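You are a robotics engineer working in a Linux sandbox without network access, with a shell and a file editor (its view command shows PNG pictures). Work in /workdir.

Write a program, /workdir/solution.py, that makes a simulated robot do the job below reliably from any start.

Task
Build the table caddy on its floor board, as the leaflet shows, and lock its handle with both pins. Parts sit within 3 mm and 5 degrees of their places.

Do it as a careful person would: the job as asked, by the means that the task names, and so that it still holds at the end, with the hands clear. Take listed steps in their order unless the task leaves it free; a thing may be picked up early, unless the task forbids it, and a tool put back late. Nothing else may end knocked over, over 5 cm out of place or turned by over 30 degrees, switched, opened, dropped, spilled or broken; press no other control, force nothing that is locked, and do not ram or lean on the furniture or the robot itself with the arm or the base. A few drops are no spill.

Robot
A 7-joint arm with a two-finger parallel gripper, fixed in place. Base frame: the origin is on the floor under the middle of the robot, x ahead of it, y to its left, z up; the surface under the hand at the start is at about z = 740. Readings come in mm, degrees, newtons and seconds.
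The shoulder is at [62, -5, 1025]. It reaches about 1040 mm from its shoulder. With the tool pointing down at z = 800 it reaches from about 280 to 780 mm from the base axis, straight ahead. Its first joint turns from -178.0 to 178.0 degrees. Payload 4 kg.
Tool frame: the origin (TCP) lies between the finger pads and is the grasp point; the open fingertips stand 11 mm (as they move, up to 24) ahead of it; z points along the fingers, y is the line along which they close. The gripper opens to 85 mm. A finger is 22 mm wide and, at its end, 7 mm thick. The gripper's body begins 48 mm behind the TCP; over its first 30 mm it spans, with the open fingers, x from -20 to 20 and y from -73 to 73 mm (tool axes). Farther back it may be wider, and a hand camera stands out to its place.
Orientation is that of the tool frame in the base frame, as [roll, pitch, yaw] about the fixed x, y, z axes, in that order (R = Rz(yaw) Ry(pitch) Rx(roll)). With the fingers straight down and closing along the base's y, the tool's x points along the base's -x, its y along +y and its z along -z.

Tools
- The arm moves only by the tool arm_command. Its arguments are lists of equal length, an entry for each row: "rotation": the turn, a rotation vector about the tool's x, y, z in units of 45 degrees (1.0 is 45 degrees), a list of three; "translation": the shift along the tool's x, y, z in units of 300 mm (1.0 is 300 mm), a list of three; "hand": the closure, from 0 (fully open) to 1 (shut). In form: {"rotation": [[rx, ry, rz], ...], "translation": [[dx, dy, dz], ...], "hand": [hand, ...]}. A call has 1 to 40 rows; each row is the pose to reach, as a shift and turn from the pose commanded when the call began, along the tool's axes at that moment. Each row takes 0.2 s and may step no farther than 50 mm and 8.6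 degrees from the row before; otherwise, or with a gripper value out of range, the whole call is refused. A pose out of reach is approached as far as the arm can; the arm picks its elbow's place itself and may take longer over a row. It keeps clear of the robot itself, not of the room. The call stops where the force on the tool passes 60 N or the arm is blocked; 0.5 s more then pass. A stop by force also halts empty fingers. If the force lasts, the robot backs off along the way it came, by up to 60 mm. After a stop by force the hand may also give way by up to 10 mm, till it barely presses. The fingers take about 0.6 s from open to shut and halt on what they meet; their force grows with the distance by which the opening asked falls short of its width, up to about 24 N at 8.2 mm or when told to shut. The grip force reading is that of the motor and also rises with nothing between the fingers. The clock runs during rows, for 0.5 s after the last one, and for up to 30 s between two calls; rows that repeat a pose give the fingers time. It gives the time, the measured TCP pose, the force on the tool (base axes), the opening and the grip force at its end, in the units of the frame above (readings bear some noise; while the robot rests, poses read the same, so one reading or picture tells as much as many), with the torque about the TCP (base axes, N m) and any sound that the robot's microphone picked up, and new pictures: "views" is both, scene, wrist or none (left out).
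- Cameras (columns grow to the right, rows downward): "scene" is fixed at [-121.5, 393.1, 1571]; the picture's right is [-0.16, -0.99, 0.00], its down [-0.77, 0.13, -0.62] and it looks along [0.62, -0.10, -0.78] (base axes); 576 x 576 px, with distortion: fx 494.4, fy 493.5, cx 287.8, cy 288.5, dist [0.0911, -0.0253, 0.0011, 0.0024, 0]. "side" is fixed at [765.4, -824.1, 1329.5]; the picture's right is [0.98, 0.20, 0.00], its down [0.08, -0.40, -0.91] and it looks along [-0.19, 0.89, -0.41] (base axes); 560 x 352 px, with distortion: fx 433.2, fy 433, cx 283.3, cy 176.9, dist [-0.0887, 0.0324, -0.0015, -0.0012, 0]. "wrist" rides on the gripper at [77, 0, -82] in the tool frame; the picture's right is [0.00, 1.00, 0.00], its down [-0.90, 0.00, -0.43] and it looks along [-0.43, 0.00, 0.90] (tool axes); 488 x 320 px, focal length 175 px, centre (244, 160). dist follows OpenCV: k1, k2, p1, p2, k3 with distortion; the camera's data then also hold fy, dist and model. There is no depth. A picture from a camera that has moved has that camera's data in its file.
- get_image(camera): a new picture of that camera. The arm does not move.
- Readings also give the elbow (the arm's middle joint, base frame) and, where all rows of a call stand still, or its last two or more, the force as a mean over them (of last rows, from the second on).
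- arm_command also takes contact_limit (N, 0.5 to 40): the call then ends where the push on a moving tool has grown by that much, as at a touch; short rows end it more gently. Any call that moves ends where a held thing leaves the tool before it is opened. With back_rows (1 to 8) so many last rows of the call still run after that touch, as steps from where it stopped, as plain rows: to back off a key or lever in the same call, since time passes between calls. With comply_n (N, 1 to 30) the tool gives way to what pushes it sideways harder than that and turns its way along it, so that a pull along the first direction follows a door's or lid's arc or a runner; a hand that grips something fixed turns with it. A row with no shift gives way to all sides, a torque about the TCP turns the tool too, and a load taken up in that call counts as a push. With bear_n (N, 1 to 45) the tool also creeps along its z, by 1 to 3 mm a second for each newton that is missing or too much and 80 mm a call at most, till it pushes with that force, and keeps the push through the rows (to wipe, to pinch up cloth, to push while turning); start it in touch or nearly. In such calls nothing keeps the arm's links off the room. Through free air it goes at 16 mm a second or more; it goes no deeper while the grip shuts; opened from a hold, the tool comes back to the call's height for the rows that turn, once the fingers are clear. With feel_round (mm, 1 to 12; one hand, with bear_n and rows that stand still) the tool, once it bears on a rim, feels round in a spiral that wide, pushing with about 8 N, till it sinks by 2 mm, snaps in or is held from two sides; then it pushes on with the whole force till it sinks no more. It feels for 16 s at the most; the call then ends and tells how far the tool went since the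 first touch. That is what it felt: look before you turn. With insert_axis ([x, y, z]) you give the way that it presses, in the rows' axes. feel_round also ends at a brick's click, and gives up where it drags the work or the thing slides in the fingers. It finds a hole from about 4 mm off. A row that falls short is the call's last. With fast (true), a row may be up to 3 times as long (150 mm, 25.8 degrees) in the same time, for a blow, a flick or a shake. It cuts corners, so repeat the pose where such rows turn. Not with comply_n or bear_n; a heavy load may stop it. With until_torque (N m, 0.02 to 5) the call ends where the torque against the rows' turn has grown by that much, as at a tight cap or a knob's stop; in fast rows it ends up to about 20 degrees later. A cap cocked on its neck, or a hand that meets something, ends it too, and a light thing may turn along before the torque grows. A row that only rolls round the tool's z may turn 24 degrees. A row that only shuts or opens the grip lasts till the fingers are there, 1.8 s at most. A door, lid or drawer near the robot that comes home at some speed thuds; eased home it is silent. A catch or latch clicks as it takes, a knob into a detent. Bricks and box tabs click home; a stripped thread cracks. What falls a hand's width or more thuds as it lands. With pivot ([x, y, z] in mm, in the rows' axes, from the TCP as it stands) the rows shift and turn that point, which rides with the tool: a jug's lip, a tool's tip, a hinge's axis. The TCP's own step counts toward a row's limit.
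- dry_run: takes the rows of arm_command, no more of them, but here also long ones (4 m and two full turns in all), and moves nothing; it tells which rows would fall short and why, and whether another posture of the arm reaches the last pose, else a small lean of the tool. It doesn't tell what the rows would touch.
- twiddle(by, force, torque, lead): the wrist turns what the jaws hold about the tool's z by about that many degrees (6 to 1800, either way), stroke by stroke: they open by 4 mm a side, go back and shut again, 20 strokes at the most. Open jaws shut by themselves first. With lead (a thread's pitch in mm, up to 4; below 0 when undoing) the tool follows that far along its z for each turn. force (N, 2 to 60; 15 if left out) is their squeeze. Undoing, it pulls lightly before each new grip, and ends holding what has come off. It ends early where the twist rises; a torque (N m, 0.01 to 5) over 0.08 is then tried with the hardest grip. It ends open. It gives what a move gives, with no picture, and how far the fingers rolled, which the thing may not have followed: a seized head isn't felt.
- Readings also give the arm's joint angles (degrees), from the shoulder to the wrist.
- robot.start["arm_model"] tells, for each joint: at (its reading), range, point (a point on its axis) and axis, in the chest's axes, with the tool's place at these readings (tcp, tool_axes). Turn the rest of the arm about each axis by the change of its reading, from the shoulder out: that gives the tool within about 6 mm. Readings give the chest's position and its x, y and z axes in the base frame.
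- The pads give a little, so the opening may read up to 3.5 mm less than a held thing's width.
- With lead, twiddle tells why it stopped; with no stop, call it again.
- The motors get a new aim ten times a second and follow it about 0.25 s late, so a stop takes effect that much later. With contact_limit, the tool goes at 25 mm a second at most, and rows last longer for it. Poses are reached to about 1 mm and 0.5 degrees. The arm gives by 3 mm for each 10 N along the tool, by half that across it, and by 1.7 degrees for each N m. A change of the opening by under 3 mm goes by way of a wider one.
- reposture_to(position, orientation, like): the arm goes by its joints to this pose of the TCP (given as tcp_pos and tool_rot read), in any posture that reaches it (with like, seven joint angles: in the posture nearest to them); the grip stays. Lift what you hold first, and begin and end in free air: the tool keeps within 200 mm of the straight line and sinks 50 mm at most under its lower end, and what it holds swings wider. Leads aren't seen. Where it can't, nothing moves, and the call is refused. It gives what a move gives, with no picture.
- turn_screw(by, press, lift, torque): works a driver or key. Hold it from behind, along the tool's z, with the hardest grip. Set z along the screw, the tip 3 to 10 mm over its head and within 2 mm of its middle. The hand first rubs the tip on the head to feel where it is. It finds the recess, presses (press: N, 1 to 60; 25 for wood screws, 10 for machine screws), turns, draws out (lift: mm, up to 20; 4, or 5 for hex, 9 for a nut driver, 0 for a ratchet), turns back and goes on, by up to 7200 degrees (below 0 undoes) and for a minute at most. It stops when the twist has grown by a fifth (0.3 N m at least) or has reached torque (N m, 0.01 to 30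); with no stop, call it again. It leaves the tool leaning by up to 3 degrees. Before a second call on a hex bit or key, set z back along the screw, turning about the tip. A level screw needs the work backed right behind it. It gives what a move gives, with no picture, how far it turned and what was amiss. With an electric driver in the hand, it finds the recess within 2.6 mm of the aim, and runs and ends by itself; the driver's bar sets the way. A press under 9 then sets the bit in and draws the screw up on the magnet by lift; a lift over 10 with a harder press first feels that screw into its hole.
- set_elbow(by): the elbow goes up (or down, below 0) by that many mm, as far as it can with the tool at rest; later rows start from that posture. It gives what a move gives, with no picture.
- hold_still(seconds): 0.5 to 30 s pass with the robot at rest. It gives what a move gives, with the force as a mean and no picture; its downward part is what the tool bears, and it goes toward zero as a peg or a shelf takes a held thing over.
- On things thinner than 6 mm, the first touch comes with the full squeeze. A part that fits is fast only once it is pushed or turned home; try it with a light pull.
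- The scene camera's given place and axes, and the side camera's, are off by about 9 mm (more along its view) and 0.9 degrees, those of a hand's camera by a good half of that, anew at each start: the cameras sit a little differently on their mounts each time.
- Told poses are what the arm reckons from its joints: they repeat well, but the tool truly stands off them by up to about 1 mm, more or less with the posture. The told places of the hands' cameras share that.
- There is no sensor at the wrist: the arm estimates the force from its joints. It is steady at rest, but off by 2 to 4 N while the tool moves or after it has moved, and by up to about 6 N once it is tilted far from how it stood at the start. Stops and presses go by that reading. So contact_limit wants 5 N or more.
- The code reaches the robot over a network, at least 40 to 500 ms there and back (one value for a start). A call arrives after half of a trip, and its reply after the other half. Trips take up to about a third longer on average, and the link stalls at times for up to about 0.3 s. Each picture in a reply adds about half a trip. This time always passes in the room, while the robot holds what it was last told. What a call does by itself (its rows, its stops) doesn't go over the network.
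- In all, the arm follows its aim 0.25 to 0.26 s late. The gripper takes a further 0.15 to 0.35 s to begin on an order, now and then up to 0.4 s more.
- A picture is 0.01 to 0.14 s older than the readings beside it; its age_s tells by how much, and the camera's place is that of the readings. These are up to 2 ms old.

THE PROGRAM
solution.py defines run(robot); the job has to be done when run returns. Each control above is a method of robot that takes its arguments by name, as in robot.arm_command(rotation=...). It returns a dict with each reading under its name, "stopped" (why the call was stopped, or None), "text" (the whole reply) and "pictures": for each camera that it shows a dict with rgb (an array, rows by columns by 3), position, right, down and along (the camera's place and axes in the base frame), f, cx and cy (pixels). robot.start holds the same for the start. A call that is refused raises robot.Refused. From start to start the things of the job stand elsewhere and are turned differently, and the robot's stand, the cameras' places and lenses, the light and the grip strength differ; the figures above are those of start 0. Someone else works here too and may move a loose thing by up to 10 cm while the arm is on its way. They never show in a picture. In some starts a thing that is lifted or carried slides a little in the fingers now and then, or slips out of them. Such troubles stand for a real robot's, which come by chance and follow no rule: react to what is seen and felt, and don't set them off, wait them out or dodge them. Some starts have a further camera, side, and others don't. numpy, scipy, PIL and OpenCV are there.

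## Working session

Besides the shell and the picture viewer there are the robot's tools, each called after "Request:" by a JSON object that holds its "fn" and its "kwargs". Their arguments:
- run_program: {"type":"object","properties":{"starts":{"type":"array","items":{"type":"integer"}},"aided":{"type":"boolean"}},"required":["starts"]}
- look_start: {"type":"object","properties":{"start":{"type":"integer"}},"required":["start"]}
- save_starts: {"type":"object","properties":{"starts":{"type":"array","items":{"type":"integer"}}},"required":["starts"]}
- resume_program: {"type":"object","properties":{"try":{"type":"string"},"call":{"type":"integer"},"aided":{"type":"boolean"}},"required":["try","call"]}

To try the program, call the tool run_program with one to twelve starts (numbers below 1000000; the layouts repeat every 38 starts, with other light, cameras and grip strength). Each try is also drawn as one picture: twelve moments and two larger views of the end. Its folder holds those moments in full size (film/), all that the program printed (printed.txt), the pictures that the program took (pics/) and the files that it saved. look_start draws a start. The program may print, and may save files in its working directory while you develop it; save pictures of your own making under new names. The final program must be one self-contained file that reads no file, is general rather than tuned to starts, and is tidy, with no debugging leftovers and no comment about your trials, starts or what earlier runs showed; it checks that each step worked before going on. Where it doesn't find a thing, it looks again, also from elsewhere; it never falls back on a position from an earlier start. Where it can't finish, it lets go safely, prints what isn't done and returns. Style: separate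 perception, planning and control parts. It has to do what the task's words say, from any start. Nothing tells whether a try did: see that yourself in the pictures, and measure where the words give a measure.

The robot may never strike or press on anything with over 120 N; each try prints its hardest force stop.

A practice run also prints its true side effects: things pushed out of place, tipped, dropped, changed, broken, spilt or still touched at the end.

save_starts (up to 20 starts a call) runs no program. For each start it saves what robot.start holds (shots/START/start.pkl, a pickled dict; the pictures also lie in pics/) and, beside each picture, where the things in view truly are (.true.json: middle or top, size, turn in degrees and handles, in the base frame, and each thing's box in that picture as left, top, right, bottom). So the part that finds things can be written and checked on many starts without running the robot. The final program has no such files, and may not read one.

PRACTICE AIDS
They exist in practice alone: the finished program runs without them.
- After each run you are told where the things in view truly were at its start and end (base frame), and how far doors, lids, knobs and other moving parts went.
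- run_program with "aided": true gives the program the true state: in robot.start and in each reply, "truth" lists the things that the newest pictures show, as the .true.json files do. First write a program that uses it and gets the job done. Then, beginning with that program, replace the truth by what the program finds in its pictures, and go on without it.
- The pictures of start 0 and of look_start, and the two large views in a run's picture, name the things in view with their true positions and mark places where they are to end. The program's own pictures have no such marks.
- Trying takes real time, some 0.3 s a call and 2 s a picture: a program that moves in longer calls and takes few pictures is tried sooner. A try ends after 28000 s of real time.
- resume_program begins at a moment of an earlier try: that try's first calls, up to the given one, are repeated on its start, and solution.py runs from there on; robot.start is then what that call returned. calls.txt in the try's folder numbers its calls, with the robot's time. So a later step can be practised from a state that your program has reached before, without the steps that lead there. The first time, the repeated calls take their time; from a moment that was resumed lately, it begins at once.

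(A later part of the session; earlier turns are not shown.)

```bash
cd /workdir && ls runs/044_start620 | grep '^o' | sed -n 25,70p | tr '\n' ' '; cat src/d_scene.py
```

```text
o159_up.jpg o170_hold.jpg o170_up.jpg o174_hold.jpg o174_up.jpg o187_up.jpg o192_up.jpg o203_hold.jpg o203_up.jpg o207_hold.jpg o207_up.jpg o211_hold.jpg o211_up.jpg o219_up.jpg o223_hold.jpg o223_up.jpg o227_hold.jpg o227_up.jpg o235_up.jpg o239_hold.jpg o239_up.jpg o243_hold.jpg o243_up.jpg o251_up.jpg o255_hold.jpg o255_up.jpg o259_hold.jpg o259_up.jpg o267_up.jpg o271_hold.jpg o271_up.jpg o275_hold.jpg o275_up.jpg o279_hold.jpg o279_up.jpg o283_hold.jpg o283_up.jpg o287_hold.jpg o287_up.jpg o291_hold.jpg o291_up.jpg o299_up.jpg o303_hold.jpg o303_up.jpg o307_hold.jpg o307_up.jpg Sighting = collections.namedtuple("Sighting", "merit share frame parent")
Hold = collections.namedtuple("Hold", "seen slid unclear")

GROUNDS = (0, 9, 16)    # the table, a parts board and the floor board
ON_TABLE = spread((9, 9, 0.2), (0.03, 0.03, 3))
AT_REST = spread((1.5, 1.5, 0.7), (0.08, 0.08, 0.4))
HELD = spread((0.6, 0.4, 0.8), (0.3, 0.6, 0.3))    # of a held part: y between the pads, z downward
PIN_HELD = spread((0.6, 0.4, 0.25), (0.3, 0.6, 0.3))
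EDGE_ON = spread((0.1, 0.4, 0.1), (0.3, 0.05, 0.3))    # where the pictures don't show how it hangs between the pads
THREADED = spread((0.6, 0.4, 0.3), (0.3, 1.0, 0.3))    # of the held bar about a hole that it runs through
SLID = spread((3, 0.4, 6), (0.3, 4, 0.3))
PIN_SLID = spread((0.6, 0.4, 6), (0.3, 0.8, 0.3))  # a pin is too small to show more than how low it hangs
SLIDES = [(0, 0), (12, 0), (12, 8), (12, -8), (22, 0),     # how far a held part may have dropped and swung
          *((5, side * swing) for swing in (16, 28, 42) for side in (1, -1))]
LEAST_SLIDE = 3.2
MOST_DOUBT = 0.65       # of the sideways place of a held part's lower end
PLAY = {END_BOARD: spread((0.15, 0.15, 0.1), (0.4, 0.1, 0.2)), RAIL: spread((0.3, 0.2, 0.1), (0.5, 0.05, 0.1)),
        DIVIDER: spread((0.3, 0.2, 0.1), (0.5, 0.1, 0.2)), BAR: spread((1.0, 0.3, 0.3), (0.5, 0.1, 0.1)),
        PIN: spread(0.3, 1.0)}                      # of a part in its holder or its seat
DRAGGED = spread((9, 0.7, 0.01), (0.01, 0.01, 0.5))    # of the caddy while the bar is pushed into it
LEANS = (0, 1.6, -1.6, 3.2, -3.2)                   # of both end boards in their slots, when the bar rubs in them
OWN_LEAN = spread(0.01, (0.8, 0.01, 0.01))          # of each of them beyond that


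def resting_turns(shape):
    """The ways in which a loose part can lie, apart from turns about the vertical."""
    slat = (X * 90, X * 0, X * 180)
    ways = {END_BOARD: slat[:1], RAIL: slat, DIVIDER: slat, BAR: slat[1:2], PIN: (X * 90, Y * 90)}
    return [turn(way) for way in ways[shape]]


def resting_pose(shape, rotation, ground, spot=(0, 0)):
    """The pose of a shape that is turned so and rests on the ground with its middle over a spot."""
    middle = rotation @ shape.middle
    return pose((spot[0] - middle[0], spot[1] - middle[1], ground - (shape.corners @ rotation[2]).min()), rotation)


def tipped(local, angle):
    """The pose of a part on a parts board, tipped toward one of its faces."""
    foot = np.append(local[:2, 3], 8)
    return pose(foot, turn(np.cross(Z, local[:3, 1]) * angle)) @ pose(-foot) @ local


def racked(part, lean):
    """A part's place in the caddy when the end boards lean in their slots and take the slats along."""
    foot = np.array([part.anchor[0, 3], 0, -TENON / 2])
    leaning = pose(foot, turn(Y * lean)) @ pose(-foot) @ part.anchor
    return leaning if part.shape is END_BOARD else pose(leaning[:3, 3], part.anchor[:3, :3])


def tipped_bar(x):
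    """The pose in which the bar hangs in the end boards with its middle at this place along the floor board."""
    hole = np.array([np.sign(x) * SLOT_X, 0, HOLE_Z])
    droop = 5 * np.sign(x - hole[0]) if abs(x) > 35 and abs(x - hole[0]) > 8 else 0
    return pose(hole, turn(Y * droop)) @ pose((x - hole[0]) * X)


def flipped_poses(shape, frame):
    """A pose turned about the shape's long axis or end for end, through its middle."""
    turns = [shape.long_axis * angle for angle in (90, 180, 25, -25)] + [Y * 180] * (shape in (END_BOARD, PIN))
    return [frame @ pose(shape.middle, turn(vector)) @ pose(-shape.middle) for vector in turns]


def is_level(frame):
    return np.abs(frame[2, :3]).max() > 0.9998


def loose_play(frame):
    """The spread of a loose part's pose; a level one stays level."""
    upright = np.abs(frame[2, :3]) > 0.9
    return spread(np.where(upright, 0.3, 1.5), np.where(upright, 2.0, 0.15)) if is_level(frame) else spread(1.5, 1.0)


def lying_poses(shape):
    """Poses of a part that lies on the table or on one of the boards."""
    return [resting_pose(shape, rotation, TABLE_Z + ground) for rotation in resting_turns(shape) for ground in GROUNDS]


class Scene:
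    """What is known of the things on the table and of the cameras."""

    def __init__(self, start, hand):
        self.hand = hand
        self.grip = Body("grip", None, parent=self.hand)      # takes up whatever a held part has slid
        self.floor = Body("floor board", FLOOR)
        self.leaflet = Body("leaflet", LEAFLET)
        self.bar = Body("handle bar", BAR)
        self.kits = {name: Body(name, shape) for name, shape in KITS.items()}
        self.parts = {name: Body(name, shape, local, self.kits[kit]) for name, (shape, kit, local) in PARTS.items()}
        self.parts[self.bar.name] = self.bar
        self.placed = set()
        self.empty_spots = []       # where the fingers have closed on nothing
        self.mounts = {name: Body(name, None) for name in start["pictures"]}
        self.usual = {}

    def things(self):
        bodies = [self.floor, self.leaflet, *self.kits.values(), *self.parts.values()]
        return [body for body in bodies if body.lineage()[-1] in self.placed or self.hand in body.lineage()]

    def family(self, head):
        return [head] + [part for part in self.parts.values() if head in part.lineage()[1:]]

    def in_hand(self, part):
        return inverse(self.hand.pose) @ part.pose

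    def view(self, name, picture, robot_boxes):
        view = View(name, picture, self.mounts[name], robot_boxes)
        self.usual.setdefault(name, usual_colour(view))
        return view

    def support(self, views, bodies):
        return edge_support(views, bodies, self.things())

    def confirmed(self, views, bodies, share=0.6):
        """Whether the pictures together show these bodies where they are thought to be, or one of them clearly does."""
        shares, tried = np.transpose([self.support([view], bodies) for view in views])
        return shares @ tried >= share * tried.sum() >= share * 12 or np.any((shares > 0.88) & (tried >= 40))

    def fit(self, views, tracked, freedom, search=False):
        """Fits some bodies; the fixed cameras give a little, as the arm's told pose is a little off."""
        slack = {view.slack: spread(0.15, 0.03) if view.name == "wrist" else spread(1.0, 0.04) for view in views}
        return fit_edges(views, tracked, self.things(), {**slack, **freedom}, search)

    def half_threaded(self):
        """Whether the handle bar hangs in just one end board."""
        return self.bar.parent is self.floor and abs(self.bar.local[0, 3]) > 25

    def play(self, part):
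        """The spread of a part's pose in its holder or seat. A half threaded bar can pivot about its hole."""
        if part is self.bar and self.half_threaded():
            sway = 0.5 + abs(abs(part.local[0, 3]) - SLOT_X) / 30
            return spread((3, sway, sway), (0.7, 2, 2))
        return PLAY[part.shape]

    def read_lean(self, views, freedom):
        """Searches for the caddy at each lean of its end boards and keeps the one that the pictures show best."""
        things, start, outcomes = self.things(), self.floor.local, []
        caddy = [body for body in self.family(self.floor) if self.bar not in body.lineage()]
        for lean in LEANS:
            self.floor.local = start
            for part in caddy[1:]:
                part.local = racked(part, lean)
            fit_edges(views, caddy, things, {self.floor: freedom}, search=True, reaches=(1.5,))
            outcomes.append((self.support(views, caddy)[0] - 0.005 * abs(lean), [body.local for body in caddy]))
        for body, local in zip(caddy, max(outcomes, key=lambda outcome: outcome[0])[1]):
            body.local = local
        for board in (part for part in caddy if part.shape is END_BOARD):
            search_edges(views, [board], things, {board: OWN_LEAN})

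    def follow_up(self, body, views, bar_shifted=False, dragged=False):
        """Corrects the pose of a thing at rest, and of what it sits in. Returns whether it is there."""
        root, things, bar = body.lineage()[-1], self.things(), self.bar
        family = self.family(root)
        saved = [member.local for member in family]
        for looseness in (1, 4):
            for member in family[1:]:
                member.local = member.anchor
            own = AT_REST * looseness
            if root in self.parts.values():
                own = loose_play(root.pose) if root.shape is PIN and looseness == 1 else spread(1.5, 1.0) * looseness
            if root is self.floor and (bar.parent is self.grip or self.half_threaded()):
                self.read_lean(views, DRAGGED if dragged and looseness == 1 else own)
            elif looseness > 1:
                search_edges(views, family, things, {root: own})
            if bar in family[1:] and (bar_shifted or self.half_threaded()):
                search_edges(views, [bar], things, {bar: self.play(bar) + 2 * np.eye(6)[0]})
            freedom = {root: own, **{member: self.play(member) for member in family[1:]}}
            self.fit(views, family, freedom)
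            if bar in family[1:] and self.family(bar) == [bar] and self.read_bar_shift(views):
                self.fit(views, family, freedom)
            covered = len(self.family(body)) > 1 and self.support(views, [body])[1] < 12    # what sits in it will do
            if (covered or self.confirmed(views, [body], 0.7)) and self.confirmed(views, family, 0.72):
                if bar in family[1:]:
                    bar.anchor = shifted(bar.anchor, (bar.local - bar.anchor)[0, 3] * X)
                elif root is self.floor and len(self.bearings()):      # boards that the bar lifts raise the fit
                    root.put(shifted(root.pose, (saved[0] - root.pose)[2, 3] * Z))
                return True
            for member, local in zip(family, saved):
                member.local = local
        return False

    def follow_drag(self, views):
        """Corrects the pose of the caddy that the bar may have taken along. Returns how far it has gone."""
        before = self.floor.pose
        return gap(before, self.floor.pose)[0] if self.follow_up(self.floor, views, dragged=True) else np.inf

    def hang(self, part, drop=0.0, swing=0.0, pivot=None):
        """Puts a held part back at its anchor in the hand, or so much lower and swung.

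        The grip's z points downward, and its origin is the TCP unless another pivot is given.
        """
        down = -self.hand.pose[2, :3]
        origin = (0, 0, 0) if pivot is None else apply(inverse(self.hand.pose), pivot)
        self.grip.local = pose(origin, turn(Y * np.degrees(np.arctan2(down[0], down[2]))))
        part.parent = self.grip
        part.local = pose(drop * Z, turn(Y * swing)) @ inverse(self.grip.local) @ part.anchor

    def bearings(self):
        """The middles of those holes in the end boards that the bar runs through."""
        holes = apply(self.floor.pose, [(x, 0, HOLE_Z) for x in (-SLOT_X, SLOT_X)])
        along, across, up = apply(inverse(self.bar.pose), holes).T
        return holes[(np.abs(along) < 118) & (np.hypot(across, up) < 6)]

    def follow_hold(self, part, views, refine=True):
        """Corrects where a part sits in the fingers.

        Tells whether it is seen there, whether it has slid, and whether the pictures leave its swing unclear.
        """
        bearings = self.bearings() if part is self.bar else []
        if len(bearings):
            self.hang(part, pivot=bearings.mean(0))
            self.fit(views, [part], {self.grip: THREADED / len(bearings) ** 2})
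            return Hold(self.confirmed(views, [part], 0.5), False, False)
        best, change, doubt, before = 0.0, np.eye(4), 0.0, (self.grip.local, part.local)
        length = self.hand.pose[2, 3] - apply(part.pose, part.shape.corners)[:, 2].min()
        for drop, swing in SLIDES[:1 if part.shape is PIN else None]:
            self.hang(part, drop, swing)
            left = self.fit(views, [part], {self.grip: PIN_SLID if part.shape is PIN else SLID}, search=True)
            shares, tried = np.transpose([self.support([view], [part]) for view in views])
            weights = np.minimum(tried, 30)
            merit = shares @ weights / max(weights.sum(), 12) - 0.06 * bool(drop or swing)
            if merit > max(best, 0.5):
                best, change = merit, in_pad_plane(self.in_hand(part) @ inverse(part.anchor))
                doubt = np.radians(left[self.grip][4]) * length
            if best > 0.84:
                break
        corners, unclear = apply(part.anchor, part.shape.corners), doubt > MOST_DOUBT and part.shape is not PIN
        slid = np.linalg.norm(apply(change, corners) - corners, axis=1).max() > LEAST_SLIDE + 4 * doubt * unclear
        if slid:
            part.anchor = change @ part.anchor
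        if slid or refine:
            self.hang(part)
            self.fit(views, [part], {self.grip: PIN_HELD if part.shape is PIN else EDGE_ON if unclear else HELD})
        else:
            self.grip.local, part.local = before
        return Hold(best > 0, slid, unclear)

    def seats(self, shape):
        """The leaflet's places for a shape, as (parent, pose in it)."""
        return [(self.bar if shape is PIN else self.floor, local) for local in SEATS[shape]]

    def holders(self, shape, leaning=False):
        """The places on the parts boards that hold a shape upright, as (parent, pose in it, depth).

        A slat also stands on end in any slot that takes it. With `leaning`, the ways to lean there are listed too.
        """
        places = [(kit, local, HOLDER_DEPTH[shape], 6 * (shape is END_BOARD))
                  for own, kit, local in PARTS.values() if own is shape]
        if shape in (RAIL, DIVIDER):
            places += [(kit, foot @ pose(shape.high[0] * Z, turn(Y * angle)), depth, lean)
                       for kit, foot, depth, lean in STANDS for angle in (90, -90)]
        return [(self.kits[kit], tipped(local, angle), depth) for kit, local, depth, lean in places
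                for angle in {0, lean * leaning, -lean * leaning}]

    def vacant(self, frame, part):
        """Whether no other part stands where this one would be."""
        others = Boxes.join(other.boxes() for other in self.things()
                            if other is not part and other in self.parts.values())
        return part.shape.boxes.grown(-1.5).moved(frame).clearance(others) > 0

    def find(self, body, views, centre, radius):
        """Searches the pictures for a thing and whatever sits in it. Returns whether it was found."""
        before, family, is_part = body.pose, self.family(body), body in self.parts.values()
        body.put(before)
        self.placed.discard(body)
        masks = {view: edge_mask(view, self.things()) for view in views}
        evidence = Evidence(views, self.things(), body.shape, self.usual) if is_part else None

        def tried_out(colour, frame, parent=None):
            body.put(frame)
            everything = self.things() + family
            freedom = ON_TABLE if not is_part else spread(2, 3) if parent else spread(5, 4)
            fit_edges(views, family, everything, {body: freedom}, search=True, reaches=(2.5, 1.5))
            shares, tried = np.transpose([edge_support([view], family, everything, masks) for view in views])
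            share, sunk = shares @ tried / max(tried.sum(), 1), self.sunk(body) if is_part else 0
            sound = share > (0.7 if parent else 0.55) and tried.sum() >= 20
            if is_part:
                colour = evidence.covered(body.middle()[None], body.pose[None, :3, :3])[0]
                witnesses = {view if view.name == "wrist" else view.name
                             for view, count in zip(views, shares * tried) if count > 8}
                sound = (sound and len(witnesses) > 1 and colour > -0.1 and sunk < 20 * (share - 0.5)
                         and self.borne(body))
            misses = sum(np.linalg.norm(spot - body.middle()) < 20 for spot in self.empty_spots)
            merit = share + 0.3 * colour + 0.04 * bool(parent) - 0.01 * sunk - 0.12 * misses - (not sound)
            return Sighting(merit, share * sound, body.pose, parent)

        def best_of(sightings):
            return sorted(sightings, key=lambda sighting: -sighting.merit)[:3]

        seeds = lying_poses(body.shape) if is_part else [flat(0, 0, TABLE_Z - body.shape.low[2])]
        guesses = self.by_colour(body, views, seeds, centre, radius)
        guesses += [(0, *place) for place in (self.landings(body, before) if is_part else [])]
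        best = best_of(tried_out(*guess) for guess in guesses)
        if is_part and (body.shape is PIN or not best or best[0].share < 0.9):
            best = best_of(best + [tried_out(0, frame) for frame in search_poses(evidence, centre, radius, 14)])
            for sighting in [sighting for sighting in best if sighting.parent is None]:
                best += [tried_out(0, frame) for frame in flipped_poses(body.shape, sighting.frame)]
        best = [sighting for sighting in best_of(best) if sighting.merit > 0.55]
        body.put(*((best[0].frame, best[0].parent) if best else (before,)))
        if best:
            self.placed.add(body)
            if body is self.bar and not body.parent:
                self.read_bar_roll(views)
            if body.shape is PIN and not body.parent:
                self.level(body, views)
        return bool(best)

    def level(self, part, views):
        """Sets a small part square on the table or a board, if the pictures allow that."""
        free, share = part.pose, self.support(views, [part])[0]
        upright = np.abs(free[2, :3]).argmax()
        up = free[:3, upright] * np.sign(free[2, upright])
        rotation = turn(np.degrees(np.cross(up, Z))) @ free[:3, :3]
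        frame = min((resting_pose(part.shape, rotation, TABLE_Z + ground + 0.3, part.middle()) for ground in GROUNDS),
                    key=lambda frame: gap(frame, free)[0])
        if up[2] > 0.97 and gap(frame, free)[0] < 5:
            part.put(frame)
            self.fit(views, [part], {part: loose_play(frame)})
            part.put(part.pose if self.support(views, [part])[0] > share - 0.1 else free)

    def review(self, views):
        """Looks for what a falling part may have knocked aside. What shows nowhere else is taken to be covered up."""
        for body in self.things():
            share, tried = self.support(views, [body])
            if share < 0.62 and tried > 40 and body is not self.leaflet and self.hand not in body.lineage():
                if not self.follow_up(body, views):
                    state = body.local, body.anchor, body.parent
                    if not self.find(body, views, body.middle(), 160):
                        body.local, body.anchor, body.parent = state
                        self.placed.add(body)

    def landings(self, part, before):
        """Where a lost part may sit, as (pose, parent): in a holder, in a seat, or straight under where it was."""
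        sockets = [place[:2] for place in self.holders(part.shape, leaning=True)
                   if np.linalg.norm((place[0].pose @ place[1] - before)[:2, 3]) < 120]
        sockets += self.seats(part.shape)
        if part is self.bar and np.linalg.norm((inverse(self.floor.pose) @ before)[1:3, 3] - (0, HOLE_Z)) < 25:
            sockets += [(self.floor, tipped_bar(x)) for x in range(-200, 201, 16)]
        places = [(parent.pose @ local, parent) for parent, local in sockets
                  if parent in self.things() and (part is self.bar or self.vacant(parent.pose @ local, part))]
        others = Boxes.join([TABLE] + [thing.boxes() for thing in self.things()])
        falls = (shifted(before, -drop * Z) for drop in range(0, 500, 3))
        fallen = next((frame for frame in falls if part.shape.boxes.moved(frame).clearance(others) < 1), before)
        return places + [(fallen, None)]

    def sunk(self, part):
        """How deep a part seems to be in the table or in another thing."""
        others = Boxes.join([TABLE] + [thing.boxes() for thing in self.things() if part not in thing.lineage()])
        return max(0.0, -part.boxes().clearance(others))

    def borne(self, part):
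        """Whether a part is over the table, and on it or on a thing that can bear it."""
        others = [thing.boxes() for thing in self.things() if thing is not self.leaflet and part not in thing.lineage()]
        place = apply(inverse(self.leaflet.pose), part.middle()[None])
        over_table = self.leaflet not in self.placed or TABLE_TOP.distance_to(place * (1, 1, 0))[0] < 30
        return over_table and part.boxes().clearance(Boxes.join([TABLE] + others)) < 12

    def by_colour(self, body, views, seeds, centre, radius):
        """The likeliest places where a thing lies in one of the seed poses, as (how well the colours fit, pose)."""
        members = [(member.shape, inverse(body.pose) @ member.pose) for member in self.family(body)
                   if member.shape.wood != "board" and (member is body or member.shape is not PIN)]
        covers = Boxes.join(thing.boxes() for thing in self.things()
                            if thing.shape.wood != "board" and (thing is not self.floor or body.shape.wood == "orange"))
        headings = bearing(centre) + np.array([-160, -20]) if body is self.leaflet else (0, 360)    # it faces the robot
        proposals = [proposal for seed in seeds if members
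                     for proposal in propose(views, self.usual, members, seed, centre, radius, covers, 6, headings)]
        chosen = []
        for colour, frame in sorted(proposals, key=lambda proposal: -proposal[0]):
            alike = [np.linalg.norm(apply(frame, body.shape.middle) - apply(other, body.shape.middle)) < 25
                     for _, other in chosen]
            if colour > 0.25 and sum(alike) < 5:
                chosen.append((colour, frame))
        return chosen[:10]

    def locate(self, body, views, centre, radius):
        """Confirms a thing where it was, else finds it or what it sits in elsewhere. Returns whether it is known."""
        root = body.lineage()[-1]
        if root in self.placed and self.follow_up(body, views, bar_shifted=True):
            return True
        if root is not body and not (root in self.placed and self.follow_up(root, views)):
            return self.find(root, views, centre, radius) and self.follow_up(body, views)
        return self.find(body, views, centre, radius)

    def hole_darkness(self, views, axis, shifts):
        """How dark the bar is where pin holes along an axis would be, for each of some shifts along its length.

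        Returns the darkness and the sharpness of each sight of a hole, the latter 0 where it is hidden.
        """
        solids, sights = solids_of(thing for thing in self.things() if thing is not self.bar), []
        for view, end, side in itertools.product(views, (-1, 1), (-1, 1)):
            ring = np.array([0 * X, end * 8 * X, -end * 8 * X, 5.8 * np.cross(X, axis), -5.8 * np.cross(X, axis)])
            spots = apply(self.bar.pose, np.outer(end * PIN_X + shifts, X)[:, None] + ring + side * 8.1 * axis)
            sight = view.pose[:3, 3] - spots[len(shifts) // 2, 0]
            sharpness = view.focal[0] * (side * self.bar.pose[:3, :3] @ axis) @ sight / (sight @ sight)
            if sharpness > 0.1:
                seen = view.sees(spots.reshape(-1, 3), solids).reshape(len(shifts), -1)
                seen[:, 3:] &= sharpness > 0.4
                level = np.log(lookup(view.image, view.project(spots)[0]).mean(2) + 4)
                telling = seen[:, 0] & seen[:, 1] & (seen.sum(1) > 2)
                darkness = np.where(seen, level, np.inf)[:, 1:].min(1) - level[:, 0]
                sights.append((np.where(telling, darkness, 0), telling * sharpness))
        return np.reshape(sights, (-1, 2, len(shifts))).transpose(1, 0, 2)

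    def read_bar_roll(self, views):
        """Turns the model of the bar by a quarter if its holes show in the other pair of faces. Tells if they do."""
        means = []
        for axis in (Z, Y):
            darkness, sharpness = self.hole_darkness(views, axis, np.zeros(1))
            means.append(np.average(darkness, weights=sharpness ** 2) if sharpness.any() else 0.15)
        if means[1] > means[0]:
            self.bar.put(self.bar.pose @ pose(rotation=turn(X * 90)), self.bar.parent)
        return means[1] > means[0]

    def read_bar_shift(self, views):
        """Moves the model of the bar along its length, if its ends and holes clearly show elsewhere.

        Returns whether they do.
        """
        bar, local, shifts, outlines = self.bar, self.bar.local, np.arange(-44.0, 45.0), []
        darkness = np.convolve(self.hole_darkness(views, Z, shifts)[0].clip(0, 0.8).sum(0), np.ones(5) / 5, "same")
        for shift in shifts[::2]:
            bar.local = local @ pose(shift * X)
            share, tried = self.support(views, [bar])
            outlines.append((share - 0.75) * tried)
        merits = np.interp(shifts, shifts[::2], outlines) + 8 * np.minimum(darkness, 1)
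        elsewhere = merits.max() > merits[np.abs(shifts) < 2.5].max() + 4
        bar.local = local @ pose(elsewhere * shifts[merits.argmax()] * X)
        return elsewhere

    def mount_spread(self, name):
        return spread(5, 0.6) if name == "wrist" else spread(12, 1.0)

    def floor_guesses(self, views, centre, radius):
        """Poses at which the colours suggest the floor board, well apart from each other and the likeliest first."""
        seed, guesses = flat(0, 0, TABLE_Z - FLOOR.low[2]), []
        for _, frame in propose(views, self.usual, [(FLOOR, np.eye(4))], seed, centre, radius, Boxes.join([]), 40):
            if all(gap(frame, other)[0] > 80 for other in guesses):
                guesses.append(frame)
        return guesses[:4]

    def align_cameras(self, views, around):
        """A first correction of each camera's place, from the floor board. Returns whether the board was found.

        If it was not, it is left at its likeliest place.
        """
        wrist_views, wrist = [view for view in views if view.name == "wrist"], self.mounts["wrist"]
        floor, misses = [self.floor], []
        for guess in self.floor_guesses(views, around, 450):
            self.floor.put(self.floor_guesses(wrist_views, guess[:3, 3], 60)[0])
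            fit_edges(wrist_views, floor, floor, {self.floor: ON_TABLE, wrist: self.mount_spread("wrist")}, True)
            shares = [edge_support([view], floor, floor)[0] for view in wrist_views]
            if min(shares) > 0.7:
                break
            misses.append((sum(shares), self.floor.pose))
            wrist.local = np.eye(4)
        else:
            self.floor.put(max(misses, key=lambda miss: miss[0])[1])
            return False
        self.placed.add(self.floor)
        for name, mount in self.mounts.items():
            own = [view for view in views if view.name == name]
            if mount is not wrist and own:
                fit_edges(own, floor, floor, {mount: self.mount_spread(name)}, True)
        return True

    def calibrate(self, views):
        """Fits all that was found and the cameras' mounts to all these pictures together."""
        things = self.things()
        for name, mount in self.mounts.items():
            own = [view for view in views if view.name == name]
            if name != "wrist" and own:
                fit_edges(own, things, things, {mount: self.mount_spread(name) / 2}, True)
        freedom = {body: spread(3, 2) if body is self.bar else ON_TABLE for body in things if body.parent is None}
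        freedom.update({mount: self.mount_spread(name) for name, mount in self.mounts.items()})
        freedom.update({view.slack: spread(0.35, 0.04) for view in views if view.name == "wrist"})
        fit_edges(views, things, things, freedom, reaches=(4, 2.5, 1.5, 1.3))
```

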